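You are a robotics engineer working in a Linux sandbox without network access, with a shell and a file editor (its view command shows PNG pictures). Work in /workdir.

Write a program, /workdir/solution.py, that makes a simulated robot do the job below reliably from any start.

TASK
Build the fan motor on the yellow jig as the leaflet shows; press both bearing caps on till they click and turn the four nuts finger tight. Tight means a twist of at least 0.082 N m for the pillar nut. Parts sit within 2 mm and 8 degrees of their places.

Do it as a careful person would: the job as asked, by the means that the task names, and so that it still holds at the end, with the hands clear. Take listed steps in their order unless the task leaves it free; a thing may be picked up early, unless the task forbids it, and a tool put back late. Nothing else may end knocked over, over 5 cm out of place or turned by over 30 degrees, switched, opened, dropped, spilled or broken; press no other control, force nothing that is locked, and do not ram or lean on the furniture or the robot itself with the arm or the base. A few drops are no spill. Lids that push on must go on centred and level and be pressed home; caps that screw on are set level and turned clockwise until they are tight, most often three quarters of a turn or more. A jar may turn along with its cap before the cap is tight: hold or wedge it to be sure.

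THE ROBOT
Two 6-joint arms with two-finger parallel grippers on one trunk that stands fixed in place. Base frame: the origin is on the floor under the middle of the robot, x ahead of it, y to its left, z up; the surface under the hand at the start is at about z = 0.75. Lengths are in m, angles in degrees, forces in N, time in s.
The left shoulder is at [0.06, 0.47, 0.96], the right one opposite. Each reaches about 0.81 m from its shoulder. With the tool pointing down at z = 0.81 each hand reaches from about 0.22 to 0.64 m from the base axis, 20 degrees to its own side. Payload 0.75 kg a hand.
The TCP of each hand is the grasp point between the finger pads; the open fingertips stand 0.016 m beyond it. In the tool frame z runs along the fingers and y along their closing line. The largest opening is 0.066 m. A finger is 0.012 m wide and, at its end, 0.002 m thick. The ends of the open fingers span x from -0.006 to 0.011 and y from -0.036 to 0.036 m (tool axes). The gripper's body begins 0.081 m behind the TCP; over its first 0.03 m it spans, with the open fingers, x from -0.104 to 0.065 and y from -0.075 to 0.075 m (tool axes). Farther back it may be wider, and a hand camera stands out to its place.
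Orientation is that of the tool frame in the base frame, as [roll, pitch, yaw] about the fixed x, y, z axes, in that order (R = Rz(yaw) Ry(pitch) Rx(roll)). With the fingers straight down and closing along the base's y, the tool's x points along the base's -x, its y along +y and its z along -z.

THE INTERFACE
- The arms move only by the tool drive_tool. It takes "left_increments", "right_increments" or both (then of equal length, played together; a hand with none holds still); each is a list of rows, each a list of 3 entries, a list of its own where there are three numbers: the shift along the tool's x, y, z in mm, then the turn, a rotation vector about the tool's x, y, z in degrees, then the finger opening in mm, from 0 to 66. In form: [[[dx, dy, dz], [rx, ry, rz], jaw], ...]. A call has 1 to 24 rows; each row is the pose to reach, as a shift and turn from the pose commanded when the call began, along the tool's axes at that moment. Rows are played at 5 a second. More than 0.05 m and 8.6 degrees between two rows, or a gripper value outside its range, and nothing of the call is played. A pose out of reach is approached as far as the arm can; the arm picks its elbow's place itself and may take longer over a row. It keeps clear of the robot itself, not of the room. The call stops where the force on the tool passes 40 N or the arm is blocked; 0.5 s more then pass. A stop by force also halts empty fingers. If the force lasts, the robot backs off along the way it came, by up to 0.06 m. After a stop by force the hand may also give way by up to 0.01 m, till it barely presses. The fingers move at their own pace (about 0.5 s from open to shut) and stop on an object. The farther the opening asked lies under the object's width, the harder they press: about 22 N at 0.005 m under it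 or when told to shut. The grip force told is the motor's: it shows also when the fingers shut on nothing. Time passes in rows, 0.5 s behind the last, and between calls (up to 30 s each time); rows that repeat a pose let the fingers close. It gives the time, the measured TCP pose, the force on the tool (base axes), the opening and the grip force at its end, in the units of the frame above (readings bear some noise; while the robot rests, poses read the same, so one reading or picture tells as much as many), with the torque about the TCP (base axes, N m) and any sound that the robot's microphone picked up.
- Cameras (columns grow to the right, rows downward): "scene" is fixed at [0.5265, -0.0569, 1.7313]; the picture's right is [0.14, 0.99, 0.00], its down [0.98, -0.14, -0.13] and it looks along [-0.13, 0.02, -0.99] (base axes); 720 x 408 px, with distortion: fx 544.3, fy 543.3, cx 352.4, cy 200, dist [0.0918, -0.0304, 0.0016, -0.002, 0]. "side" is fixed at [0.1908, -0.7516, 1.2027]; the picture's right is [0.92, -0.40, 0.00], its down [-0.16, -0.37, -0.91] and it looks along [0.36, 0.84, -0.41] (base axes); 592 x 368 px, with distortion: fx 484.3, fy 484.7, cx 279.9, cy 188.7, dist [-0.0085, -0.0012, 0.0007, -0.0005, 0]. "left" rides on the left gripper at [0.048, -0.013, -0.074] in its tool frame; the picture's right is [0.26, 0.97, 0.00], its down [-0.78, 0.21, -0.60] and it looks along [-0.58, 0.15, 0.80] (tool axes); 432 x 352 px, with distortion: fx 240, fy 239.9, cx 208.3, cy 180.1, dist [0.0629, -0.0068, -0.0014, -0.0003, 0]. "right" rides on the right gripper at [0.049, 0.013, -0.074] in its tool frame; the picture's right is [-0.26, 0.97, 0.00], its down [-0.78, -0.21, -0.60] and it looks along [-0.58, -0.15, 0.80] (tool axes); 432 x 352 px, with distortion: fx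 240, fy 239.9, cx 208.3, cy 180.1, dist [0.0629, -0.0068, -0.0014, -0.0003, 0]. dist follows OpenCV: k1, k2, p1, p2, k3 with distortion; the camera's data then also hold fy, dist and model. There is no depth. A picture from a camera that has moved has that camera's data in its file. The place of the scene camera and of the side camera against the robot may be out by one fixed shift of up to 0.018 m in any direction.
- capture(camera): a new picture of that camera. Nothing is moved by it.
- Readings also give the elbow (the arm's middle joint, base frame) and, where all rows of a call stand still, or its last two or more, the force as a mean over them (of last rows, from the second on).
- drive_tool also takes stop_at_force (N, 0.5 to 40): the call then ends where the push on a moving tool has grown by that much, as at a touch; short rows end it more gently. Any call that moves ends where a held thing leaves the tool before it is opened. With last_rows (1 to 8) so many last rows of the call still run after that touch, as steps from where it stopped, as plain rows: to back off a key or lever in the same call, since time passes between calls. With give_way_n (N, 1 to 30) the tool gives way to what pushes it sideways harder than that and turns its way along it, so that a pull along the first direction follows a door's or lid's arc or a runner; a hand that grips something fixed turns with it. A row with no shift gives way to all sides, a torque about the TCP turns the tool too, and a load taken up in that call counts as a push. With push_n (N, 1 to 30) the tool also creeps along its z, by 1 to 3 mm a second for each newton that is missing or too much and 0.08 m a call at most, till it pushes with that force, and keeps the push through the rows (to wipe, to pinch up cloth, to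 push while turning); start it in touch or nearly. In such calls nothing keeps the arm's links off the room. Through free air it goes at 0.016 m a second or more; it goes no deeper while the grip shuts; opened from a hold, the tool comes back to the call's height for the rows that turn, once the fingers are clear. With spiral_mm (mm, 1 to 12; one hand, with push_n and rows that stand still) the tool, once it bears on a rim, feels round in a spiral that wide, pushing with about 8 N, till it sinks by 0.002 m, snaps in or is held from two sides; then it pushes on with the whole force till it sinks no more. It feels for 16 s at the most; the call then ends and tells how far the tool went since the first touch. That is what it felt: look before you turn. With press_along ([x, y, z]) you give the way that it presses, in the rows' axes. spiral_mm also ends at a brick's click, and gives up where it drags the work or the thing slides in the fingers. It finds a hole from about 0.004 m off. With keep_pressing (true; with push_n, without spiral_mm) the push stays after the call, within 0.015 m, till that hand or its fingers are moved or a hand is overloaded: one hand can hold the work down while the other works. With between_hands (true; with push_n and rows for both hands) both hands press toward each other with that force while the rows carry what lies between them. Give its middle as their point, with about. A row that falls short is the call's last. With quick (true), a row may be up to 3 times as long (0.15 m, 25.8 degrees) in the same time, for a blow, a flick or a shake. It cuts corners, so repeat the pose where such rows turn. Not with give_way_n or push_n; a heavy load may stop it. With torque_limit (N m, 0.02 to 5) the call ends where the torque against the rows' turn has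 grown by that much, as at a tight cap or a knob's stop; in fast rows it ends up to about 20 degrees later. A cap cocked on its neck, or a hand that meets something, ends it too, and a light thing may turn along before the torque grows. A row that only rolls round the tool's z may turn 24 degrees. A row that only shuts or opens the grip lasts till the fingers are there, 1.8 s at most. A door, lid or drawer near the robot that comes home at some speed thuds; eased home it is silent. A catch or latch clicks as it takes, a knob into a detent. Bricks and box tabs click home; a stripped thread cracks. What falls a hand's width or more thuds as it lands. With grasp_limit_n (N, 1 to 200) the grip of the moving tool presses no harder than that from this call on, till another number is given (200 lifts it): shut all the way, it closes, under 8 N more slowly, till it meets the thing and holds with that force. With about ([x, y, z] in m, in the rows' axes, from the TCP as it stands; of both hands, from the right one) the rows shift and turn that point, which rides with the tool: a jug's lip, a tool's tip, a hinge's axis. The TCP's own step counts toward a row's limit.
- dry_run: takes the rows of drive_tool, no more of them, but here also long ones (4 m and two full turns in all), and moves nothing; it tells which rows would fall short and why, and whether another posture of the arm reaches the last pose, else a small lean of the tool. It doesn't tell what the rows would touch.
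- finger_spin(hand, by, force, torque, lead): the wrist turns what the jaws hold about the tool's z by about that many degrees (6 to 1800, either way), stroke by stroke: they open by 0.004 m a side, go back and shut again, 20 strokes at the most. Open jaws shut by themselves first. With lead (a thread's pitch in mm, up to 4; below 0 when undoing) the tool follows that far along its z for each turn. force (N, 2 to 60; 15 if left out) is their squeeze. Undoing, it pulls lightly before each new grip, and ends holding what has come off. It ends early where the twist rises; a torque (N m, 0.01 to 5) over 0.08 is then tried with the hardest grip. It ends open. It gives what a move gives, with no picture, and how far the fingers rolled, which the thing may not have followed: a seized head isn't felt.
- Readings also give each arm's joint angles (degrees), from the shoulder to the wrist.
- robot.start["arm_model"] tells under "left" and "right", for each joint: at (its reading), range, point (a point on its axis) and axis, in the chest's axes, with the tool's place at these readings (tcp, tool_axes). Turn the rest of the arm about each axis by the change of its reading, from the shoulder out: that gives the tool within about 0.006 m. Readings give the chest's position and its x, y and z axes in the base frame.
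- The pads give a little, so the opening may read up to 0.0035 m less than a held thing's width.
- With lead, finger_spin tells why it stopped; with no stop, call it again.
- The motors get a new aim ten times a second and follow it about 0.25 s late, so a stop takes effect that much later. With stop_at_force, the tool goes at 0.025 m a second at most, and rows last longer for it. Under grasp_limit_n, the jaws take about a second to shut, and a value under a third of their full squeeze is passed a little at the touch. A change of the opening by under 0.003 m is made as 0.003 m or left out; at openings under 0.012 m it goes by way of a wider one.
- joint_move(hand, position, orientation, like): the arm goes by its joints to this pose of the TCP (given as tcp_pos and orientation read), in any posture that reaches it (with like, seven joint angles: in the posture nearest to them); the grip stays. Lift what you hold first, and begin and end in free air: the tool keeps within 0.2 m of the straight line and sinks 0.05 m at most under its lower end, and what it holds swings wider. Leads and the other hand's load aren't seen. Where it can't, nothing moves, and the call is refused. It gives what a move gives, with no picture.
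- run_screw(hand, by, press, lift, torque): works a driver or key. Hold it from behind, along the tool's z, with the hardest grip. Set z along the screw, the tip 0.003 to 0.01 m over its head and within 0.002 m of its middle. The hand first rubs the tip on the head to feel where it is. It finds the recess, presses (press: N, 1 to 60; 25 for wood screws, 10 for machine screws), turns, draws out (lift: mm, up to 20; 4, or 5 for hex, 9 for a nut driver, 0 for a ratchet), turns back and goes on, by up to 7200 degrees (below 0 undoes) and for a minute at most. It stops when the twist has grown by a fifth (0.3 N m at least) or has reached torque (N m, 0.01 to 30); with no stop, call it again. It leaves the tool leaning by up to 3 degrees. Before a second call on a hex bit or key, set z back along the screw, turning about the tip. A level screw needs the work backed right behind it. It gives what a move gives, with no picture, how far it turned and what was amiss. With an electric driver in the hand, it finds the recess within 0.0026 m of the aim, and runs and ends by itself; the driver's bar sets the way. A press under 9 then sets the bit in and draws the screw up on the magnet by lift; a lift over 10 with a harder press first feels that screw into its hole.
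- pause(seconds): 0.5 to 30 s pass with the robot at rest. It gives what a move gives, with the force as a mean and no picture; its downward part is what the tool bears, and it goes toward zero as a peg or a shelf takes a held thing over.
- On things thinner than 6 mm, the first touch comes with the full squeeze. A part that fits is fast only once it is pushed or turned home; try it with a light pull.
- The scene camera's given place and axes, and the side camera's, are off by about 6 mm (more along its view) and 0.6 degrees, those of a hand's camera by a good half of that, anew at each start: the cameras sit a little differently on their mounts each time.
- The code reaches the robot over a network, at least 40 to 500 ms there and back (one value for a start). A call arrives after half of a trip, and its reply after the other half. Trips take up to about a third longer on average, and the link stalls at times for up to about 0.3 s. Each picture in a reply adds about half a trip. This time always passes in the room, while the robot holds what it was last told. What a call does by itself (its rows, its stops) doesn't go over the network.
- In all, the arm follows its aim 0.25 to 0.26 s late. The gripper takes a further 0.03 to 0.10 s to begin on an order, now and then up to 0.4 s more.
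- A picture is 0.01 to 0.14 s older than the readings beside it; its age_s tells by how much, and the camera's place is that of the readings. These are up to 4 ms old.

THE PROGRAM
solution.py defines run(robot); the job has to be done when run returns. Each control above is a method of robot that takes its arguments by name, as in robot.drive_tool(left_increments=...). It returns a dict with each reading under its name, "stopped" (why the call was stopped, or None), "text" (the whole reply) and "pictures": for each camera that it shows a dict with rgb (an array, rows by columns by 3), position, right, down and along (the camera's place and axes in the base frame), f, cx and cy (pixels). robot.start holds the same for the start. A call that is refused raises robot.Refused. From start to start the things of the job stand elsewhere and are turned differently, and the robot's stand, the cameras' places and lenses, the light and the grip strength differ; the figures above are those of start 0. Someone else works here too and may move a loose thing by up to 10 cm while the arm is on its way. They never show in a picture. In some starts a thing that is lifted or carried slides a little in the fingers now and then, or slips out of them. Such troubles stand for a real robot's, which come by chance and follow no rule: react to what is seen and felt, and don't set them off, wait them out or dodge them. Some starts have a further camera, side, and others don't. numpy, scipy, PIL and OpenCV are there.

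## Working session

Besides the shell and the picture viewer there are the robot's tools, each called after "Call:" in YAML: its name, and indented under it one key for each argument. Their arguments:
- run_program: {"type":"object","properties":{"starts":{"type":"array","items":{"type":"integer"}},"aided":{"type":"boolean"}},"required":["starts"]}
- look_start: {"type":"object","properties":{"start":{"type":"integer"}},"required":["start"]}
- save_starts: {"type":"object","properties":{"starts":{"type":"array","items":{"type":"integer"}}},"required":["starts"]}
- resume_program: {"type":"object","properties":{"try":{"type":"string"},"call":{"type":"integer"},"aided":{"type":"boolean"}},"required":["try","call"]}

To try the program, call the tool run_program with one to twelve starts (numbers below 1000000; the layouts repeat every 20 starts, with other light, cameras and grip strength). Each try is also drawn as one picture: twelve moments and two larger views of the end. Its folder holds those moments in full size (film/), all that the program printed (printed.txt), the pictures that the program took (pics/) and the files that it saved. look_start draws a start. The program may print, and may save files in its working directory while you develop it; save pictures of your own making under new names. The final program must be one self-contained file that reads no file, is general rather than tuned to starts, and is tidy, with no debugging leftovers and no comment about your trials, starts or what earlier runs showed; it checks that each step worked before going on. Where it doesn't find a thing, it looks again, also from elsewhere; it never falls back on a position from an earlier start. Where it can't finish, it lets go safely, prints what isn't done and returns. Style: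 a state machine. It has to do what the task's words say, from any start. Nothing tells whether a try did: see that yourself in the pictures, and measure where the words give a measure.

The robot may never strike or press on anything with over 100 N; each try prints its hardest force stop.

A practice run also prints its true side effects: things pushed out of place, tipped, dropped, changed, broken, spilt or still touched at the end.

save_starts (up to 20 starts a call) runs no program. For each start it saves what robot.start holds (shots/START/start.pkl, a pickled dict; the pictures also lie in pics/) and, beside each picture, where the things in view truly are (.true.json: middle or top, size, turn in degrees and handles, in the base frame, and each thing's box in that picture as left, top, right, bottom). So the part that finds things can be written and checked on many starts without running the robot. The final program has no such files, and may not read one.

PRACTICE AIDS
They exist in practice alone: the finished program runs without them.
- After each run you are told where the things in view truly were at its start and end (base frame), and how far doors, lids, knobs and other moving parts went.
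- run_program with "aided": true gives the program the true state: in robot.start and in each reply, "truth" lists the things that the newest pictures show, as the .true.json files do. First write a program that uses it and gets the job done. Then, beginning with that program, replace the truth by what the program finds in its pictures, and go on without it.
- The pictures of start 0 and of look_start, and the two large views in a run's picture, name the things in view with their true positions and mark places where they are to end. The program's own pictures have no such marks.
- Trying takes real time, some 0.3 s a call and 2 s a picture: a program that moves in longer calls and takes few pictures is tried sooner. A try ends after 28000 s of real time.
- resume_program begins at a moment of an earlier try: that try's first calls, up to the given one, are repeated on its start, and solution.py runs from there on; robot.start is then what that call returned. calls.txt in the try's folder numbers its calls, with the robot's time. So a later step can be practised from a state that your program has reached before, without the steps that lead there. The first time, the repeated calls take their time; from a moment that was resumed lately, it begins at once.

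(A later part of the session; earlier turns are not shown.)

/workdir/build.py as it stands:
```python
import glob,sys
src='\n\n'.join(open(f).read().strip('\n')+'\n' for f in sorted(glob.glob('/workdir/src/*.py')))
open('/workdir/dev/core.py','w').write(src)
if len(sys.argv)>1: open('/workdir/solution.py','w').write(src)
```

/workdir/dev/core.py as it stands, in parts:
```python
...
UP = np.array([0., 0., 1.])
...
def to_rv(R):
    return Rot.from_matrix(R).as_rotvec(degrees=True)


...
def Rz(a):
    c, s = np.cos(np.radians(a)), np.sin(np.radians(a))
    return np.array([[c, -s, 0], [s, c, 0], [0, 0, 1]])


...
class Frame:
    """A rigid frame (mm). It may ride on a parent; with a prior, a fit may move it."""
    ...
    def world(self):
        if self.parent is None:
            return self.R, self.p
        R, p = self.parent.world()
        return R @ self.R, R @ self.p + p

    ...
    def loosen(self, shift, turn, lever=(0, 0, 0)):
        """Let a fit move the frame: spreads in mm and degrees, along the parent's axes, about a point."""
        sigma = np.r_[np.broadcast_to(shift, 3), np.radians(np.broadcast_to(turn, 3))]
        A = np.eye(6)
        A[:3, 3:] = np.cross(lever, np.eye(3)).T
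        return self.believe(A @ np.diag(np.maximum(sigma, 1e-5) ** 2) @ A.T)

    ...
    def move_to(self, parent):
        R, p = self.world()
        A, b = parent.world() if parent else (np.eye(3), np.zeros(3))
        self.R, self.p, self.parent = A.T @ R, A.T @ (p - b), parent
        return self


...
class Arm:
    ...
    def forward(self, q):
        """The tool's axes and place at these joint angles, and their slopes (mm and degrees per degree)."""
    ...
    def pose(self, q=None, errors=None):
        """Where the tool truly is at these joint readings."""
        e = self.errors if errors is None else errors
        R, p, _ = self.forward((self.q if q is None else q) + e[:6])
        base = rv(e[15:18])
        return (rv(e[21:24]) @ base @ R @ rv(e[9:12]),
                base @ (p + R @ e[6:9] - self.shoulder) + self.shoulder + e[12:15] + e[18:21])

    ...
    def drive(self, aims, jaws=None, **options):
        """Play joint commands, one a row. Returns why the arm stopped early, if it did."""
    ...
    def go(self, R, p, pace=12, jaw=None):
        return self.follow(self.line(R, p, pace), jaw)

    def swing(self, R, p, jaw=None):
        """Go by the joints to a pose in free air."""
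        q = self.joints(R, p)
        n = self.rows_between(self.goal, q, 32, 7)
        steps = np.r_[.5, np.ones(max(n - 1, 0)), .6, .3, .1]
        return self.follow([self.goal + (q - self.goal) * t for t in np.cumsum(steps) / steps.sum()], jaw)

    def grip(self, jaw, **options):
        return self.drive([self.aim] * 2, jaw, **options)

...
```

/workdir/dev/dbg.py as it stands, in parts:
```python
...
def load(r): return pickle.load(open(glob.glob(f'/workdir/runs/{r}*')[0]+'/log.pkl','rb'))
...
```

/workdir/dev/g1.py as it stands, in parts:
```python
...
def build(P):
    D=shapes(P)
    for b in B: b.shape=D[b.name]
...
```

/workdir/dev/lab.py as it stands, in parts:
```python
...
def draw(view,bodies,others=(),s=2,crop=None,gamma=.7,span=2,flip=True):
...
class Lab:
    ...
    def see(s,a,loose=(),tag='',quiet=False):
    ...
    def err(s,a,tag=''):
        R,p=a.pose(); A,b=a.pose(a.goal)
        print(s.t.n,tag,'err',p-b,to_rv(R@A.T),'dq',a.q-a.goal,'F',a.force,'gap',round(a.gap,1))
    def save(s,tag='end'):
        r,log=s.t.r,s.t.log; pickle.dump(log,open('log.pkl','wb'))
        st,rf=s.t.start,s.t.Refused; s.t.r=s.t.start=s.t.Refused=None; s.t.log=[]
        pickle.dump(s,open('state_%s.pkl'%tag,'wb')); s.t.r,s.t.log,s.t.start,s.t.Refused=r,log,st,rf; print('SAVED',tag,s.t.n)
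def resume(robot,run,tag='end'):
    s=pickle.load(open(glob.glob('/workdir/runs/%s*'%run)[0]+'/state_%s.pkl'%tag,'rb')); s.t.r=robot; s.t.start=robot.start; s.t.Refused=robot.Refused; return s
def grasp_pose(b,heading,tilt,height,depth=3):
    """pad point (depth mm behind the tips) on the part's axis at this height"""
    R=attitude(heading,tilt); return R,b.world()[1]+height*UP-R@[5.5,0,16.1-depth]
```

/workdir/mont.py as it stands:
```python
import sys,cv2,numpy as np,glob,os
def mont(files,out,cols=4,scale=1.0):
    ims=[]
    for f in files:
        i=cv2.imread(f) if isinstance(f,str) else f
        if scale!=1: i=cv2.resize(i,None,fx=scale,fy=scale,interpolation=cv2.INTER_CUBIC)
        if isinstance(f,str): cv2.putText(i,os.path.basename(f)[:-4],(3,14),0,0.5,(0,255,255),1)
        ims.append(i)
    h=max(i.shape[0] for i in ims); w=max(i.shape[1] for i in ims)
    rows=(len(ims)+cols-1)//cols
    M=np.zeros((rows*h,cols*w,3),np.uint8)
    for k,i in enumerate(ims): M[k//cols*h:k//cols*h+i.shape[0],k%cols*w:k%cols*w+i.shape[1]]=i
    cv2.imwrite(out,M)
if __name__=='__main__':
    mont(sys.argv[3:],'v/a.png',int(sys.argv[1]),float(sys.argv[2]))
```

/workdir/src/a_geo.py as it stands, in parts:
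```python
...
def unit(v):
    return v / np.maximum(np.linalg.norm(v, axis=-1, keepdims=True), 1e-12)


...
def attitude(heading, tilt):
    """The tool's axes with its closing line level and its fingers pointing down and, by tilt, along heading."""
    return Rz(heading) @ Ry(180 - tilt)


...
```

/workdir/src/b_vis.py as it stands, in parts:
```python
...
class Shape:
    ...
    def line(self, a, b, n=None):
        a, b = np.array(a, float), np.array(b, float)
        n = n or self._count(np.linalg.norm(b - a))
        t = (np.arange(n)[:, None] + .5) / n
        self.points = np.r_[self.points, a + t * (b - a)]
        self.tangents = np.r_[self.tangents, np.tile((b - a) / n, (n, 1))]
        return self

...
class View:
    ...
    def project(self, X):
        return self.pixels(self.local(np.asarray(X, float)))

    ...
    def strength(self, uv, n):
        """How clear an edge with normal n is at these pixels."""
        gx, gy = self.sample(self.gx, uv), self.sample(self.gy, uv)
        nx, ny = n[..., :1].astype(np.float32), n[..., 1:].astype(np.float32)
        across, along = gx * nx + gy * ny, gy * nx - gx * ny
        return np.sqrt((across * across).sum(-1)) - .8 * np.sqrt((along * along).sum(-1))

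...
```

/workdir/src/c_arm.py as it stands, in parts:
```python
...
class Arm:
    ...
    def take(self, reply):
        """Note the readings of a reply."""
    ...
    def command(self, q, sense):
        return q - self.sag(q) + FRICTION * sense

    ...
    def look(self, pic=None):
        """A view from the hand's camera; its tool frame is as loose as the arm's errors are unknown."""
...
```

View /workdir/v/a.png

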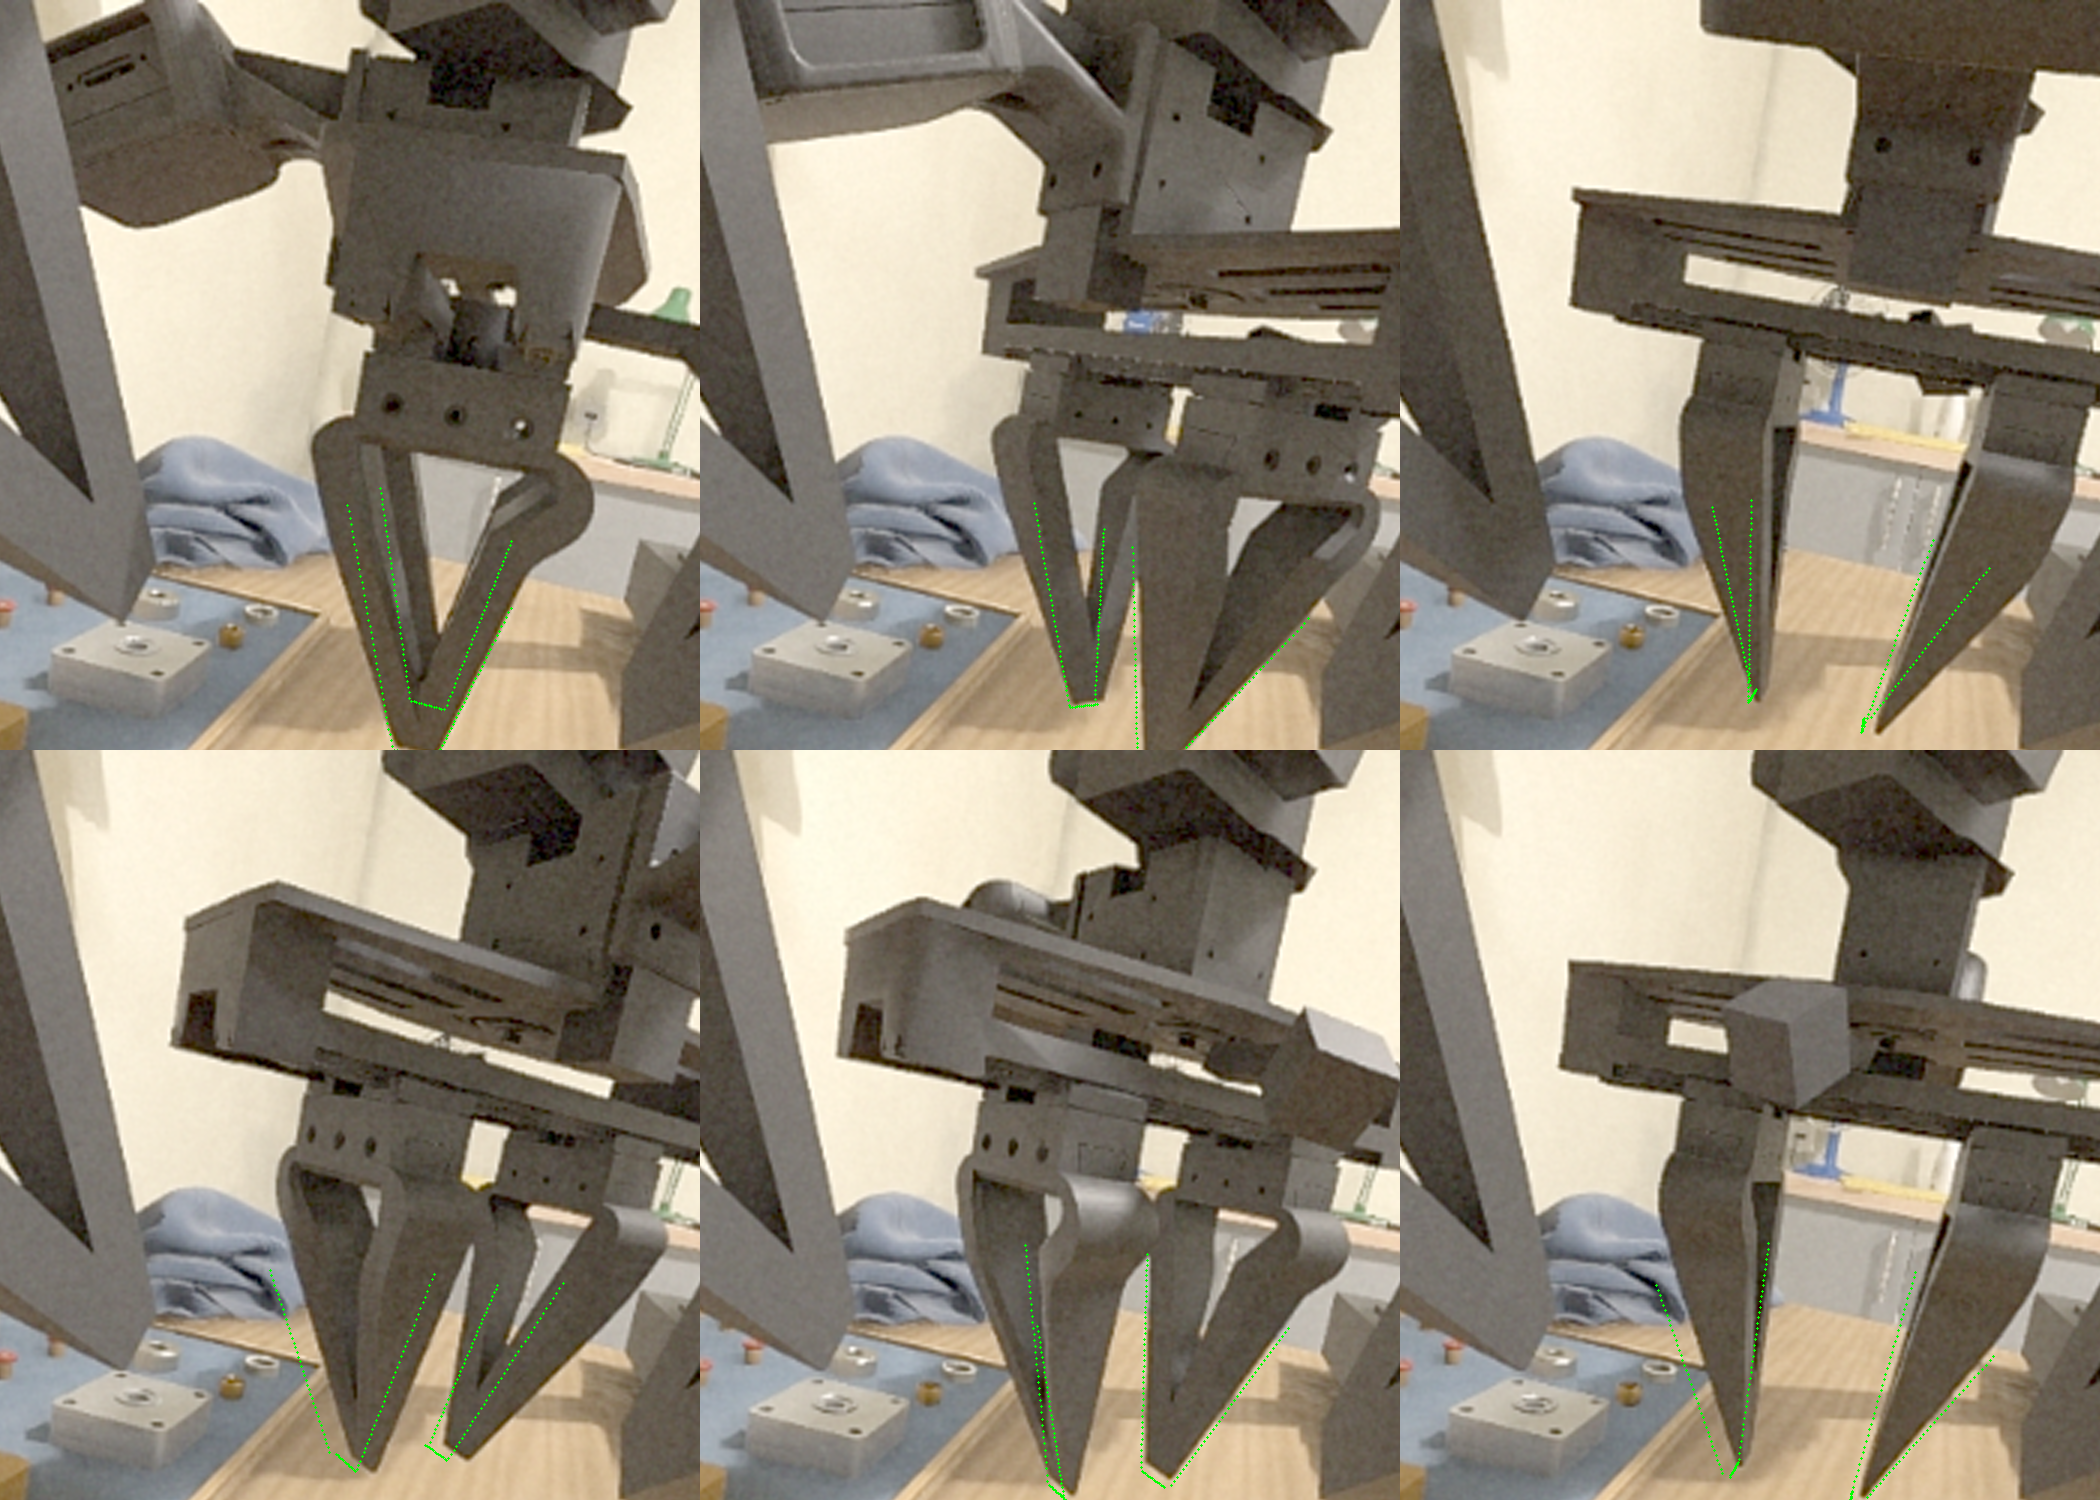

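```bash
cd /workdir
cat > solution.py <<'EOF'
import sys; sys.path.insert(0,'/workdir/dev')
from lab import *
def run(robot):
    s=resume(robot,'006'); L,R,W=s.L,s.R,s.W
    b=W['front bell']
    A,p=grasp_pose(b,0,22,7)
    R.go(A,p,pace=6); s.err(R); s.see(R,tag='at')
    R.grip(0); s.err(R,'shut'); print(R.reply['right_finger_force']); s.see(R,[b.loosen((1,1,.01),(.1,.1,2))],tag='shut'); print(b.p,to_rv(b.R))
    K=np.array([265,265,227,37,37,10.])
    q0=R.aim.copy(); J=R.forward(R.q)[2]
    for F in ([0,0,-5],[0,0,-10],[0,0,-15],[0,0,-20],[4,0,-20],[-4,0,-20],[0,4,-20],[0,-4,-20],[0,0,-20],[0,0,-10],[0,0,0]):
        tau=J[:3].T@F/1000*180/np.pi; a=q0+np.degrees(tau/K)
        R.drive(list(np.linspace(R.aim,a,4)[1:])+[a]*2); print(F,'F',R.force,'d',R.aim-R.q,'tau',(J[:3].T@-R.force/1000*180/np.pi),'move',R.pose()[1]-p)
    T=Frame(*R.pose()); b.move_to(T); s.held['right']=(R,b); print('in hand',b.p,to_rv(b.R))
    R.go(A,p+30*UP,pace=6); s.err(R); b.loosen(1.5,3); s.see(R,[b],tag='up'); print('in hand',b.p,to_rv(b.R),'world',b.world()[1],to_rv(b.world()[0]))
    R.swing(A,p+120*UP); s.err(R); b.loosen(1.5,3); s.see(R,[b],tag='up'); print('in hand',b.p,to_rv(b.R),'world',b.world()[1],to_rv(b.world()[0]))
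    s.save()
EOF
cat runs/006_start8/calls.txt | tail -3
```

```text
25 41.9 s capture
26 44.1 s drive_tool
27 44.2 s capture
```

Call:
resume_program:
  try: "006_start8"
  call: 27

```text
start 8: the program ran to its end; ended at 71 s after 19 calls; force stops 0; side effects: mo front is still touched; picture: runs/007_start8/film.png
truly, at the start (base frame, m): rear end bell middle [0.475, 0.075, 0.768], turned -90.0 degrees; front end bell middle [0.475, -0.195, 0.769], turned -90.0 degrees; stator middle [0.585, 0.075, 0.778], turned -90.0 degrees; armature middle [0.595, 0.165, 0.825], turned -90.0 degrees; nylon spacer middle [0.595, 0.215, 0.764], turned -90.0 degrees; shaft bush middle [0.455, 0.155, 0.763], turned -90.0 degrees; felt ring middle [0.455, 0.208, 0.762], turned -90.0 degrees; shaft bush middle [0.455, -0.275, 0.763], turned -90.0 degrees; felt ring middle [0.455, -0.328, 0.762], turned -90.0 degrees; fibre washer middle [0.57, -0.175, 0.769], turned -90.0 degrees; fibre washer middle [0.57, -0.223, 0.769], turned -90.0 degrees; fibre washer middle [0.57, -0.271, 0.769], turned -90.0 degrees; fibre washer middle [0.57, -0.319, 0.769], turned -90.0 degrees; bearing cap middle [0.515, 0.175, 0.764], turned -90.0 degrees; bearing cap middle [0.515, -0.295, 0.764], turned -90.0 degrees; pillar nut middle [0.62, -0.175, 0.769], turned -90.0 degrees
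truly, at the end (base frame, m): rear end bell middle [0.475, 0.075, 0.768], turned -90.0 degrees; front end bell middle [0.476, -0.195, 0.892], turned -89.0 degrees; stator middle [0.585, 0.075, 0.778], turned -90.0 degrees; armature middle [0.595, 0.165, 0.825], turned -90.0 degrees; nylon spacer middle [0.595, 0.215, 0.764], turned -90.0 degrees; shaft bush middle [0.455, 0.155, 0.763], turned -90.0 degrees; felt ring middle [0.455, 0.208, 0.762], turned -90.0 degrees; shaft bush middle [0.455, -0.275, 0.763], turned -90.0 degrees; felt ring middle [0.455, -0.328, 0.762], turned -90.0 degrees; fibre washer middle [0.57, -0.175, 0.769], turned -90.0 degrees; fibre washer middle [0.57, -0.223, 0.769], turned -90.0 degrees; fibre washer middle [0.57, -0.271, 0.769], turned -90.0 degrees; fibre washer middle [0.57, -0.319, 0.769], turned -90.0 degrees; bearing cap middle [0.515, 0.175, 0.764], turned -90.0 degrees; bearing cap middle [0.515, -0.295, 0.764], turned -90.0 degrees; pillar nut middle [0.62, -0.175, 0.769], turned -90.0 degrees
.11 -0.64  0.3 ] [ 0.09 -0.17 -0.22] dq [-0.01 -0.14  0.25 -0.35 -0.2   0.55] F [-1.29 -0.69  6.16] gap 57.4
22.4
31 see shut 0.8 surprise [-0.03 -0.07  0.24] [ 0.01  0.   -0.02] ('front bell', np.float64(0.81))
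[ 475.14 -194.92  758.  ] [0.   0.06 0.02]
[0, 0, -5] F [-0.18 -0.27  8.85] d [-0.03  0.36  0.11  0.34  0.1  -0.18] tau [ 0.06  4.34  2.3   0.36  0.19 -0.  ] move [-0.34 -0.82  0.56]
[0, 0, -10] F [ 0.35  1.32 16.78] d [-0.03  0.92  0.38  0.77  0.42 -0.29] tau [-0.45  8.54  5.04  0.65  0.75 -0.  ] move [-0.32 -0.85  0.56]
[0, 0, -15] F [ 2.73  1.89 19.  ] d [ 0.03  1.48  0.71  0.88  0.68 -0.07] tau [-0.01 10.04  6.5   0.93  1.1  -0.  ] move [-0.31 -1.03  0.59]
[0, 0, -20] F [ 3.23  1.41 21.33] d [0.09 1.95 1.27 0.7  0.59 0.4 ] tau [ 0.33 11.21  7.16  1.1   1.12 -0.  ] move [-0.33 -1.15  0.5 ]
[4, 0, -20] F [-0.57  0.24 21.95] d [-0.24  1.74  0.96  0.47  0.16  0.06] tau [-0.26 10.86  5.91  0.83  0.63 -0.  ] move [-0.45 -0.89 -0.13]
[-4, 0, -20] F [ 7.41  3.53 19.21] d [0.35 1.87 1.61 0.88 0.96 0.04] tau [ 0.63 10.98  8.36  1.29  1.77 -0.  ] move [-1.36 -1.47 -1.39]
[0, 4, -20] F [-2.71 -2.4  25.75] d [ 0.47  1.56  1.02  0.72 -0.43 -0.03] tau [ 0.23 12.15  5.65  0.91  0.09 -0.  ] move [-1.12 -1.3  -2.07]
[0, -4, -20] F [ 6.78  5.17 20.  ] d [-0.39  1.77  1.51  0.66  1.62 -0.56] tau [-0.23 11.48  8.8   1.19  2.04 -0.  ] move [-1.51 -1.45 -1.95]
[0, 0, -20] F [ 3.95  1.44 20.54] d [-0.02  1.62  1.35  0.7   0.29 -0.29] tau [ 0.52 10.92  7.17  1.13  1.16 -0.  ] move [-1.75 -1.6  -2.15]
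[0, 0, -10] F [-0.29 -0.08 15.9 ] d [-0.07  0.55  0.58  0.4  -0.02 -0.67] tau [-0.05  7.85  4.25  0.62  0.42 -0.  ] move [-1.74 -1.46 -2.26]
[0, 0, 0] F [-2.11 -1.11  6.35] d [-0.06 -0.52 -0.11 -0.45 -0.5  -0.28] tau [-0.13  2.74  0.83  0.12 -0.18  0.  ] move [-2.01 -1.41 -2.34]
in hand [ 5.1   1.53 18.26] [  -0.99 -158.46    0.3 ]
43  err [-0.81 -0.47 -0.63] [-0.13  0.14  0.15] dq [ 0.   -0.01  0.13  0.07  0.02 -0.21] F [ 0.2  0.2 -4.3] gap 57.2
44 see up 0.82 surprise [ 0.05 -0.08 -0.13] [-0.04  0.    0.04] ('front bell', np.float64(0.87))
in hand [ 5.67 -0.   17.91] [  -0.36 -158.42    0.09] world [ 475.61 -195.08  789.74] [-0.16 -0.29  0.52]
45  err [-1.08 -0.49 -0.45] [ 0.12 -0.04  0.23] dq [-0.02 -0.25  0.51  0.06 -0.43 -0.17] F [ 0.5  0.7 -3.4] gap 57.2
46 see up 0.84 surprise [ 0.17 -0.51  0.02] [-0.01 -0.01 -0.08] ('front bell', np.float64(0.84))
in hand [ 5.69 -0.01 17.97] [  -0.29 -158.29    0.07] world [ 475.77 -195.1   880.46] [ 0.16 -0.44  0.46]
SAVED end 46
```

```bash
cd /workdir
cat >> dev/lab.py <<'EOF'
def carry(b,R,p):
    """tool pose that puts held body b at (R,p)"""
    A=R@b.R.T; return A,p-A@b.p
def where(a,b):
    R,p=a.pose(); return R@b.R,R@b.p+p
def centre(a):
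    a.sense=np.zeros(6); a.goal=a.q; return a.drive([a.command(a.q,0)])
EOF
cat > solution.py <<'EOF'
import sys; sys.path.insert(0,'/workdir/dev')
from lab import *
def run(robot):
    s=resume(robot,'007'); L,R,W=s.L,s.R,s.W
    b=W['front bell']; top=W['jig'].p+94*UP
    R.swing(*carry(b,np.eye(3),top+25*UP)); s.err(R); s.see(R,[b.loosen(1,2)],tag='over')
    L.swing(attitude(-90,40),np.array([500,50,850.])); s.see(L,tag='obs')
    for off in ([0,0],[1,0],[0,1.2],[-1.5,0],[0,-2],[2.5,0]):
        want=top+np.r_[off,0]; fix=np.zeros(3); yaw=0
        for k in range(4):
            R.go(*carry(b,Rz(yaw),want+fix+14*UP),pace=6)
            R.go(*carry(b,Rz(yaw),want+fix+3*UP),pace=3)
            A,p=where(R,b); e=p-want-3*UP; print('  try',e,to_rv(A))
            if np.hypot(*e[:2])<.35 and abs(to_rv(A)[2])<.4: break
            fix-=e*.7; yaw-=to_rv(A)[2]*.7
        centre(R)
        s.see(R,[b.loosen(.5,1)],tag='hover',quiet=True); A,p=where(R,b); print('off',off,'at',p-top,to_rv(A),R.force)
        a0=R.aim.copy()
        for d in (1.2,1.6,2.0):
            R.drive([a0+[0,d,0,0,0,0]]*2); A,p=where(R,b); print('   dip',p-top,to_rv(A),R.force)
        R.goal=R.q; s.see(L,tag='dip',quiet=True)
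        A,p=where(R,b); R.go(*carry(b,np.eye(3),np.r_[p[:2],top[2]+14]),pace=4)
        s.see(R,[b.loosen(1,2)],tag='up',quiet=True); print('   in hand',b.p,to_rv(b.R))
    s.save()
EOF
tail -2 runs/007_start8/calls.txt
```

```text
45 70.5 s drive_tool
46 70.7 s capture
```

Call:
resume_program:
  try: "007_start8"
  call: 46

```text
start 8: the program ran to its end; ended at 196 s after 100 calls; force stops 0; side effects: mo front is still touched; picture: runs/008_start8/film.png
truly, at the start (base frame, m): rear end bell middle [0.475, 0.075, 0.768], turned -90.0 degrees; front end bell middle [0.475, -0.195, 0.769], turned -90.0 degrees; stator middle [0.585, 0.075, 0.778], turned -90.0 degrees; armature middle [0.595, 0.165, 0.825], turned -90.0 degrees; nylon spacer middle [0.595, 0.215, 0.764], turned -90.0 degrees; shaft bush middle [0.455, 0.155, 0.763], turned -90.0 degrees; felt ring middle [0.455, 0.208, 0.762], turned -90.0 degrees; shaft bush middle [0.455, -0.275, 0.763], turned -90.0 degrees; felt ring middle [0.455, -0.328, 0.762], turned -90.0 degrees; fibre washer middle [0.57, -0.175, 0.769], turned -90.0 degrees; fibre washer middle [0.57, -0.223, 0.769], turned -90.0 degrees; fibre washer middle [0.57, -0.271, 0.769], turned -90.0 degrees; fibre washer middle [0.57, -0.319, 0.769], turned -90.0 degrees; bearing cap middle [0.515, 0.175, 0.764], turned -90.0 degrees; bearing cap middle [0.515, -0.295, 0.764], turned -90.0 degrees; pillar nut middle [0.62, -0.175, 0.769], turned -90.0 degrees
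truly, at the end (base frame, m): rear end bell middle [0.475, 0.075, 0.768], turned -90.0 degrees; front end bell middle [0.522, -0.059, 0.875], turned -90.0 degrees; stator middle [0.585, 0.075, 0.778], turned -90.0 degrees; armature middle [0.595, 0.165, 0.825], turned -90.0 degrees; nylon spacer middle [0.595, 0.215, 0.764], turned -90.0 degrees; shaft bush middle [0.455, 0.155, 0.763], turned -90.0 degrees; felt ring middle [0.455, 0.208, 0.762], turned -90.0 degrees; shaft bush middle [0.455, -0.275, 0.763], turned -90.0 degrees; felt ring middle [0.455, -0.328, 0.762], turned -90.0 degrees; fibre washer middle [0.57, -0.175, 0.769], turned -90.0 degrees; fibre washer middle [0.57, -0.223, 0.769], turned -90.0 degrees; fibre washer middle [0.57, -0.271, 0.769], turned -90.0 degrees; fibre washer middle [0.57, -0.319, 0.769], turned -90.0 degrees; bearing cap middle [0.515, 0.175, 0.764], turned -90.0 degrees; bearing cap middle [0.515, -0.295, 0.764], turned -90.0 degrees; pillar nut middle [0.62, -0.175, 0.769], turned -90.0 degrees
38    0.08]
  try [-0.9  -0.36 -1.6 ] [ 0.08  0.12 -0.21]
  try [-0.52  0.5   0.92] [ 0.14  0.16 -0.07]
  try [0.36 0.95 2.09] [0.31 0.05 0.32]
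  try [ 0.73 -0.14 -0.59] [ 0.13  0.09 -0.15]
off [1, 0] at [1.37 0.59 2.1 ] [ 0.1   0.05 -0.07] [ 3.5  3.  -0.5]
   dip [ 0.49 -0.45 -1.87] [-0.18  0.37 -0.12] [-2.3 -3.   0.1]
   dip [-0.03 -1.17 -6.92] [-0.56  0.63 -0.13] [-3.2 -3.6 -0.2]
   dip [ -0.43  -1.44 -11.45] [-0.8   0.86 -0.11] [-2.8 -3.6 -0.2]
   in hand [ 5.7  -0.04 17.94] [  -0.28 -158.37    0.05]
  try [-0.08  0.4   0.55] [0.32 0.2  0.02]
  try [-1.07  0.25 -0.69] [ 0.2   0.16 -0.07]
  try [-0.01  1.3   0.86] [0.39 0.02 0.09]
  try [-0.13 -0.28  0.36] [ 0.11  0.21 -0.37]
off [0, 1.2] at [-0.45  1.3   2.96] [ 0.05  0.23 -0.31] [-1.1 -1.3 -1.7]
   dip [-0.5  -0.47 -1.48] [ 0.07  0.31 -0.61] [1.3 1.8 1.1]
   dip [-0.59 -1.32 -5.96] [-0.39  0.48 -0.5 ] [-3.3 -4.4 -0.1]
   dip [-0.69 -1.46 -9.09] [-0.79  0.94 -0.39] [-2.5 -4.5  0.2]
   in hand [ 5.68 -0.05 17.95] [  -0.25 -158.39    0.03]
  try [-0.43  0.11 -1.3 ] [-0.01 -0.   -0.13]
  try [-1.34  0.96  0.98] [0.05 0.33 0.23]
  try [0.8  0.32 0.85] [ 0.2   0.15 -0.3 ]
  try [-0.8  -0.79 -1.53] [0.05 0.26 0.19]
off [-1.5, 0] at [-2.27 -0.07  1.23] [0.03 0.22 0.26] [-3.3 -2.7 -0.8]
   dip [-2.1  -0.57  1.5 ] [0.   0.17 0.24] [-3.4 -3.5  4. ]
   dip [-0.76 -1.39 -4.53] [-0.22  0.3   0.07] [-1.7 -3.4  0.3]
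   dip [-0.79 -1.51 -6.94] [-0.21  0.36 -0.05] [-0.5 -1.5  0.5]
   in hand [ 5.69 -0.04 17.95] [  -0.25 -158.43    0.02]
  try [-1.42  0.33 -1.36] [ 0.1   0.34 -0.08]
  try [0.2  0.33 0.13] [ 0.09  0.28 -0.23]
  try [ 0.13 -0.38  0.44] [ 0.13  0.21 -0.06]
  try [ 0.36 -0.3   0.44] [ 0.1   0.15 -0.01]
off [0, -2] at [-0.23 -2.43  3.  ] [-0.07  0.27 -0.08] [-1.6 -1.9 -1.5]
   dip [ 0.51 -2.7   1.61] [ 0.1   0.17 -0.14] [0.8 1.  0.6]
   dip [ 0.63 -2.53  1.39] [ 0.02  0.13 -0.05] [-5.3 -6.   5.6]
   dip [ 0.73 -2.56  1.29] [-0.05  0.11  0.08] [-4.8 -4.3  7.8]
   in hand [ 5.71 -0.04 17.91] [  -0.25 -158.18    0.03]
  try [-0.39 -0.21 -0.31] [0.2  0.26 0.03]
  try [-0.25  0.73  0.51] [ 0.4   0.15 -0.19]
  try [0.81 0.17 0.54] [ 0.1  -0.09  0.05]
  try [-0.58  0.21 -0.1 ] [ 0.3   0.21 -0.06]
off [2.5, 0] at [1.63 0.53 2.42] [ 0.07  0.08 -0.03] [-2.6 -1.7 -1.8]
   dip [1.67 0.22 1.37] [ 0.14  0.19 -0.07] [-2.2 -2.7  3.9]
   dip [1.75 0.12 1.27] [ 0.12  0.22 -0.14] [-4.5 -3.9  6.2]
   dip [1.83 0.12 1.27] [ 0.1   0.26 -0.16] [-6.5 -7.6  9.2]
   in hand [ 5.72 -0.04 17.9 ] [  -0.25 -158.12   -0.01]
SAVED end 146
```

```bash
cd /workdir && cat runs/008*/printed.txt | head -c 4500; python mont.py 2 1 $(ls runs/008*/o*.png | head -4)
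```

```text
47  err [ 0.08 -1.15  0.38] [ 0.11 -0.02 -0.12] dq [-0.09 -0.34  0.58  0.02 -0.32  0.13] F [-5.1 -6.6 -0.9] gap 57.2
48 see over 0.82 surprise [-0.27 -0.42  0.37] [ 0.11  0.11 -0.1 ] ('front bell', np.float64(0.84))
50 see obs 0.72 surprise [0.69 0.29 1.33] [ 0.17 -0.18  0.16]
  try [ 0.54 -0.57 -1.1 ] [ 0.01 -0.06 -0.08]
  try [-1.21 -0.37 -0.94] [ 0.13  0.31 -0.08]
  try [0.13 0.87 2.18] [0.14 0.24 0.12]
  try [-0.04  0.94 -0.31] [0.14 0.18 0.24]
off [0, 0] at [0.43 2.06 4.86] [0.24 0.07 0.25] [-4.2 -6.1 -1.6]
   dip [1.03 0.49 0.75] [-0.07  0.25  0.13] [-2.9 -3.2  3.7]
   dip [1.26 0.46 0.64] [-0.19  0.36  0.01] [-8.3 -8.8  6.6]
   dip [ -0.64  -0.58 -10.51] [-0.9   1.13  0.28] [-0.8 -0.4 -0.2]
   in hand [ 5.7  -0.04 17.93] [  -0.28 -158.38    0.08]
  try [-0.9  -0.36 -1.6 ] [ 0.08  0.12 -0.21]
  try [-0.52  0.5   0.92] [ 0.14  0.16 -0.07]
  try [0.36 0.95 2.09] [0.31 0.05 0.32]
  try [ 0.73 -0.14 -0.59] [ 0.13  0.09 -0.15]
off [1, 0] at [1.37 0.59 2.1 ] [ 0.1   0.05 -0.07] [ 3.5  3.  -0.5]
   dip [ 0.49 -0.45 -1.87] [-0.18  0.37 -0.12] [-2.3 -3.   0.1]
   dip [-0.03 -1.17 -6.92] [-0.56  0.63 -0.13] [-3.2 -3.6 -0.2]
   dip [ -0.43  -1.44 -11.45] [-0.8   0.86 -0.11] [-2.8 -3.6 -0.2]
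   in hand [ 5.7  -0.04 17.94] [  -0.28 -158.37    0.05]
  try [-0.08  0.4   0.55] [0.32 0.2  0.02]
  try [-1.07  0.25 -0.69] [ 0.2   0.16 -0.07]
  try [-0.01  1.3   0.86] [0.39 0.02 0.09]
  try [-0.13 -0.28  0.36] [ 0.11  0.21 -0.37]
off [0, 1.2] at [-0.45  1.3   2.96] [ 0.05  0.23 -0.31] [-1.1 -1.3 -1.7]
   dip [-0.5  -0.47 -1.48] [ 0.07  0.31 -0.61] [1.3 1.8 1.1]
   dip [-0.59 -1.32 -5.96] [-0.39  0.48 -0.5 ] [-3.3 -4.4 -0.1]
   dip [-0.69 -1.46 -9.09] [-0.79  0.94 -0.39] [-2.5 -4.5  0.2]
   in hand [ 5.68 -0.05 17.95] [  -0.25 -158.39    0.03]
  try [-0.43  0.11 -1.3 ] [-0.01 -0.   -0.13]
  try [-1.34  0.96  0.98] [0.05 0.33 0.23]
  try [0.8  0.32 0.85] [ 0.2   0.15 -0.3 ]
  try [-0.8  -0.79 -1.53] [0.05 0.26 0.19]
off [-1.5, 0] at [-2.27 -0.07  1.23] [0.03 0.22 0.26] [-3.3 -2.7 -0.8]
   dip [-2.1  -0.57  1.5 ] [0.   0.17 0.24] [-3.4 -3.5  4. ]
   dip [-0.76 -1.39 -4.53] [-0.22  0.3   0.07] [-1.7 -3.4  0.3]
   dip [-0.79 -1.51 -6.94] [-0.21  0.36 -0.05] [-0.5 -1.5  0.5]
   in hand [ 5.69 -0.04 17.95] [  -0.25 -158.43    0.02]
  try [-1.42  0.33 -1.36] [ 0.1   0.34 -0.08]
  try [0.2  0.33 0.13] [ 0.09  0.28 -0.23]
  try [ 0.13 -0.38  0.44] [ 0.13  0.21 -0.06]
  try [ 0.36 -0.3   0.44] [ 0.1   0.15 -0.01]
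off [0, -2] at [-0.23 -2.43  3.  ] [-0.07  0.27 -0.08] [-1.6 -1.9 -1.5]
   dip [ 0.51 -2.7   1.61] [ 0.1   0.17 -0.14] [0.8 1.  0.6]
   dip [ 0.63 -2.53  1.39] [ 0.02  0.13 -0.05] [-5.3 -6.   5.6]
   dip [ 0.73 -2.56  1.29] [-0.05  0.11  0.08] [-4.8 -4.3  7.8]
   in hand [ 5.71 -0.04 17.91] [  -0.25 -158.18    0.03]
  try [-0.39 -0.21 -0.31] [0.2  0.26 0.03]
  try [-0.25  0.73  0.51] [ 0.4   0.15 -0.19]
  try [0.81 0.17 0.54] [ 0.1  -0.09  0.05]
  try [-0.58  0.21 -0.1 ] [ 0.3   0.21 -0.06]
off [2.5, 0] at [1.63 0.53 2.42] [ 0.07  0.08 -0.03] [-2.6 -1.7 -1.8]
   dip [1.67 0.22 1.37] [ 0.14  0.19 -0.07] [-2.2 -2.7  3.9]
   dip [1.75 0.12 1.27] [ 0.12  0.22 -0.14] [-4.5 -3.9  6.2]
   dip [1.83 0.12 1.27] [ 0.1   0.26 -0.16] [-6.5 -7.6  9.2]
   in hand [ 5.72 -0.04 17.9 ] [  -0.25 -158.12   -0.01]
SAVED end 146
```

View /workdir/v/a.png

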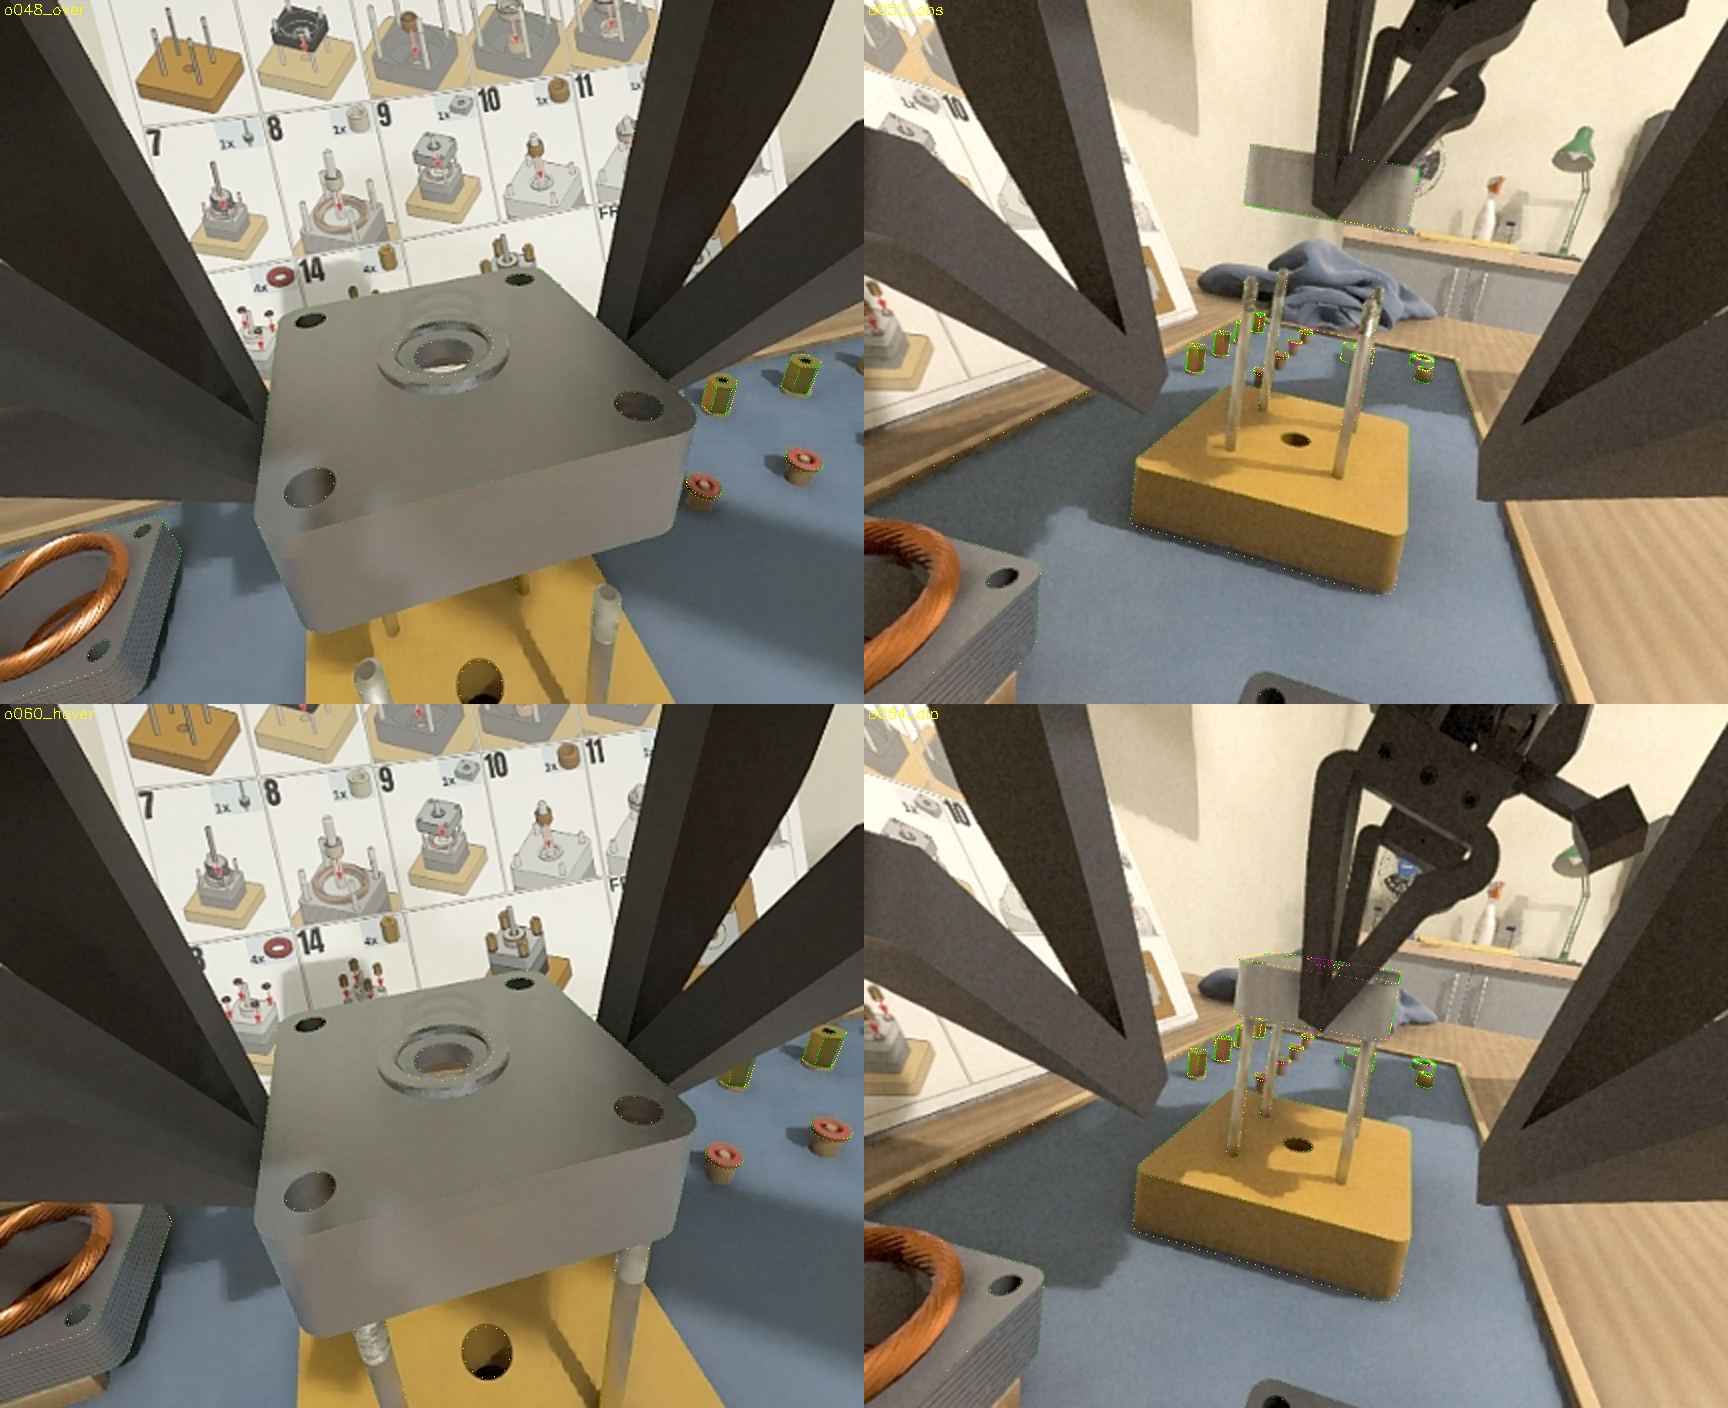

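```bash
cd /workdir/dev && cat > f5.py <<'EOF'
from lab import *
sys.path.insert(0,'/workdir'); from mont import mont
from scipy.optimize import least_squares
s=pickle.load(open('/workdir/runs/006_start8/state_end.pkl','rb')); log=pickle.load(open('/workdir/runs/006_start8/log.pkl','rb'))
V=[]
for i,(n,k,kw,o) in enumerate(log):
    if k=='capture' and 9<n<22:
        s.L.take(log[i-1][3]); s.R.take(log[i-1][3]); v=s.L.look(o['pictures']['left']); V.append((v,Frame(*s.R.pose())))
gap=s.R.gap
names='xf yfi yfo xr yri yro dx dy dz tx ty tz'.split(); x=np.array([21.4,6.3,28.5,-19.05,5.5,26,0,0,0,0,0,0.])
def segs(x):
    xf,yfi,yfo,xr,yri,yro=x[:6]; L=[((10.9,0,16.1),(xf,yfi,-40)),((10.9,1.6,16.1),(xf,yfo,-40)),((1,0,16.1),(xr,yri,-40)),((1,1.6,16.1),(xr,yro,-40)),((1,.8,16.1),(10.9,.8,16.1))]
    return [(np.array(a)*[1,sd,1]+[0,sd*gap/2,0]+x[9:12],np.array(b)*[1,sd,1]+[0,sd*gap/2,0]+x[9:12]) for sd in (1,-1) for a,b in L]
t=np.linspace(.03,.8,30)[:,None]
def proj(x,v,T): return np.concatenate([v.project((a+(b-a)*t)@T.R.T+T.p+x[6:9]) for a,b in segs(x)])
for span in (6,4,3,2,2):
    tg=[]
    for v,T in V:
        uv=proj(x,v,T); d=unit(np.gradient(uv.reshape(-1,30,2),axis=1)).reshape(-1,2); n=d@[[0,1],[-1,0]]
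        ss=np.arange(-span,span+.1,.25); m=v.strength(uv[:,None]+ss[:,None]*n[:,None],n[:,None]); k=(m*np.exp(-(ss/span)**2)).argmax(1); w=m[np.arange(len(k)),k]
        tg.append((uv+ss[k][:,None]*n,n,(w>.1)*1.))
    f=lambda x:np.r_[np.concatenate([((proj(x,v,T)-u)*n).sum(1)*w for (v,T),(u,n,w) in zip(V,tg)]),x[6:]*.3]
    x=least_squares(f,x,loss='cauchy',f_scale=span/5).x
print(dict(zip(names,x.round(1).tolist())))
ims=[]
for v,T in [V[i] for i in (0,2,5)]:
    im=draw(v,[],s=3,gamma=.5,flip=False)
    P=lambda X:tuple(np.round((v.project(np.array(X)@T.R.T+T.p+x[6:9])+.5)*3-.5).astype(int))
    for a,b in segs(x): cv2.line(im,P(a),P(b),(0,255,0))
    for sd in (1,-1):
        for X in [(x_,y_,z_) for x_,z_ in ((33,-54),(-26,-62),(20,-80),(-20,-80)) for y_ in (8,30)]:
            cv2.circle(im,P(np.array(X)*[1,sd,1]+[0,sd*gap/2,0]+x[9:12]),3,(0,0,255) if X[1]==8 else (255,0,0),-1)
    ims.append(np.ascontiguousarray(im[::-1,::-1][250:800,500:1100]))
mont(ims,'/workdir/v/a.png',3)
EOF
python f5.py
```

```text
{'xf': 21.8, 'yfi': 6.7, 'yfo': 26.1, 'xr': -20.0, 'yri': 6.5, 'yro': 26.4, 'dx': -2.4, 'dy': -5.2, 'dz': -0.5, 'tx': -2.4, 'ty': 0.6, 'tz': 0.1}
```

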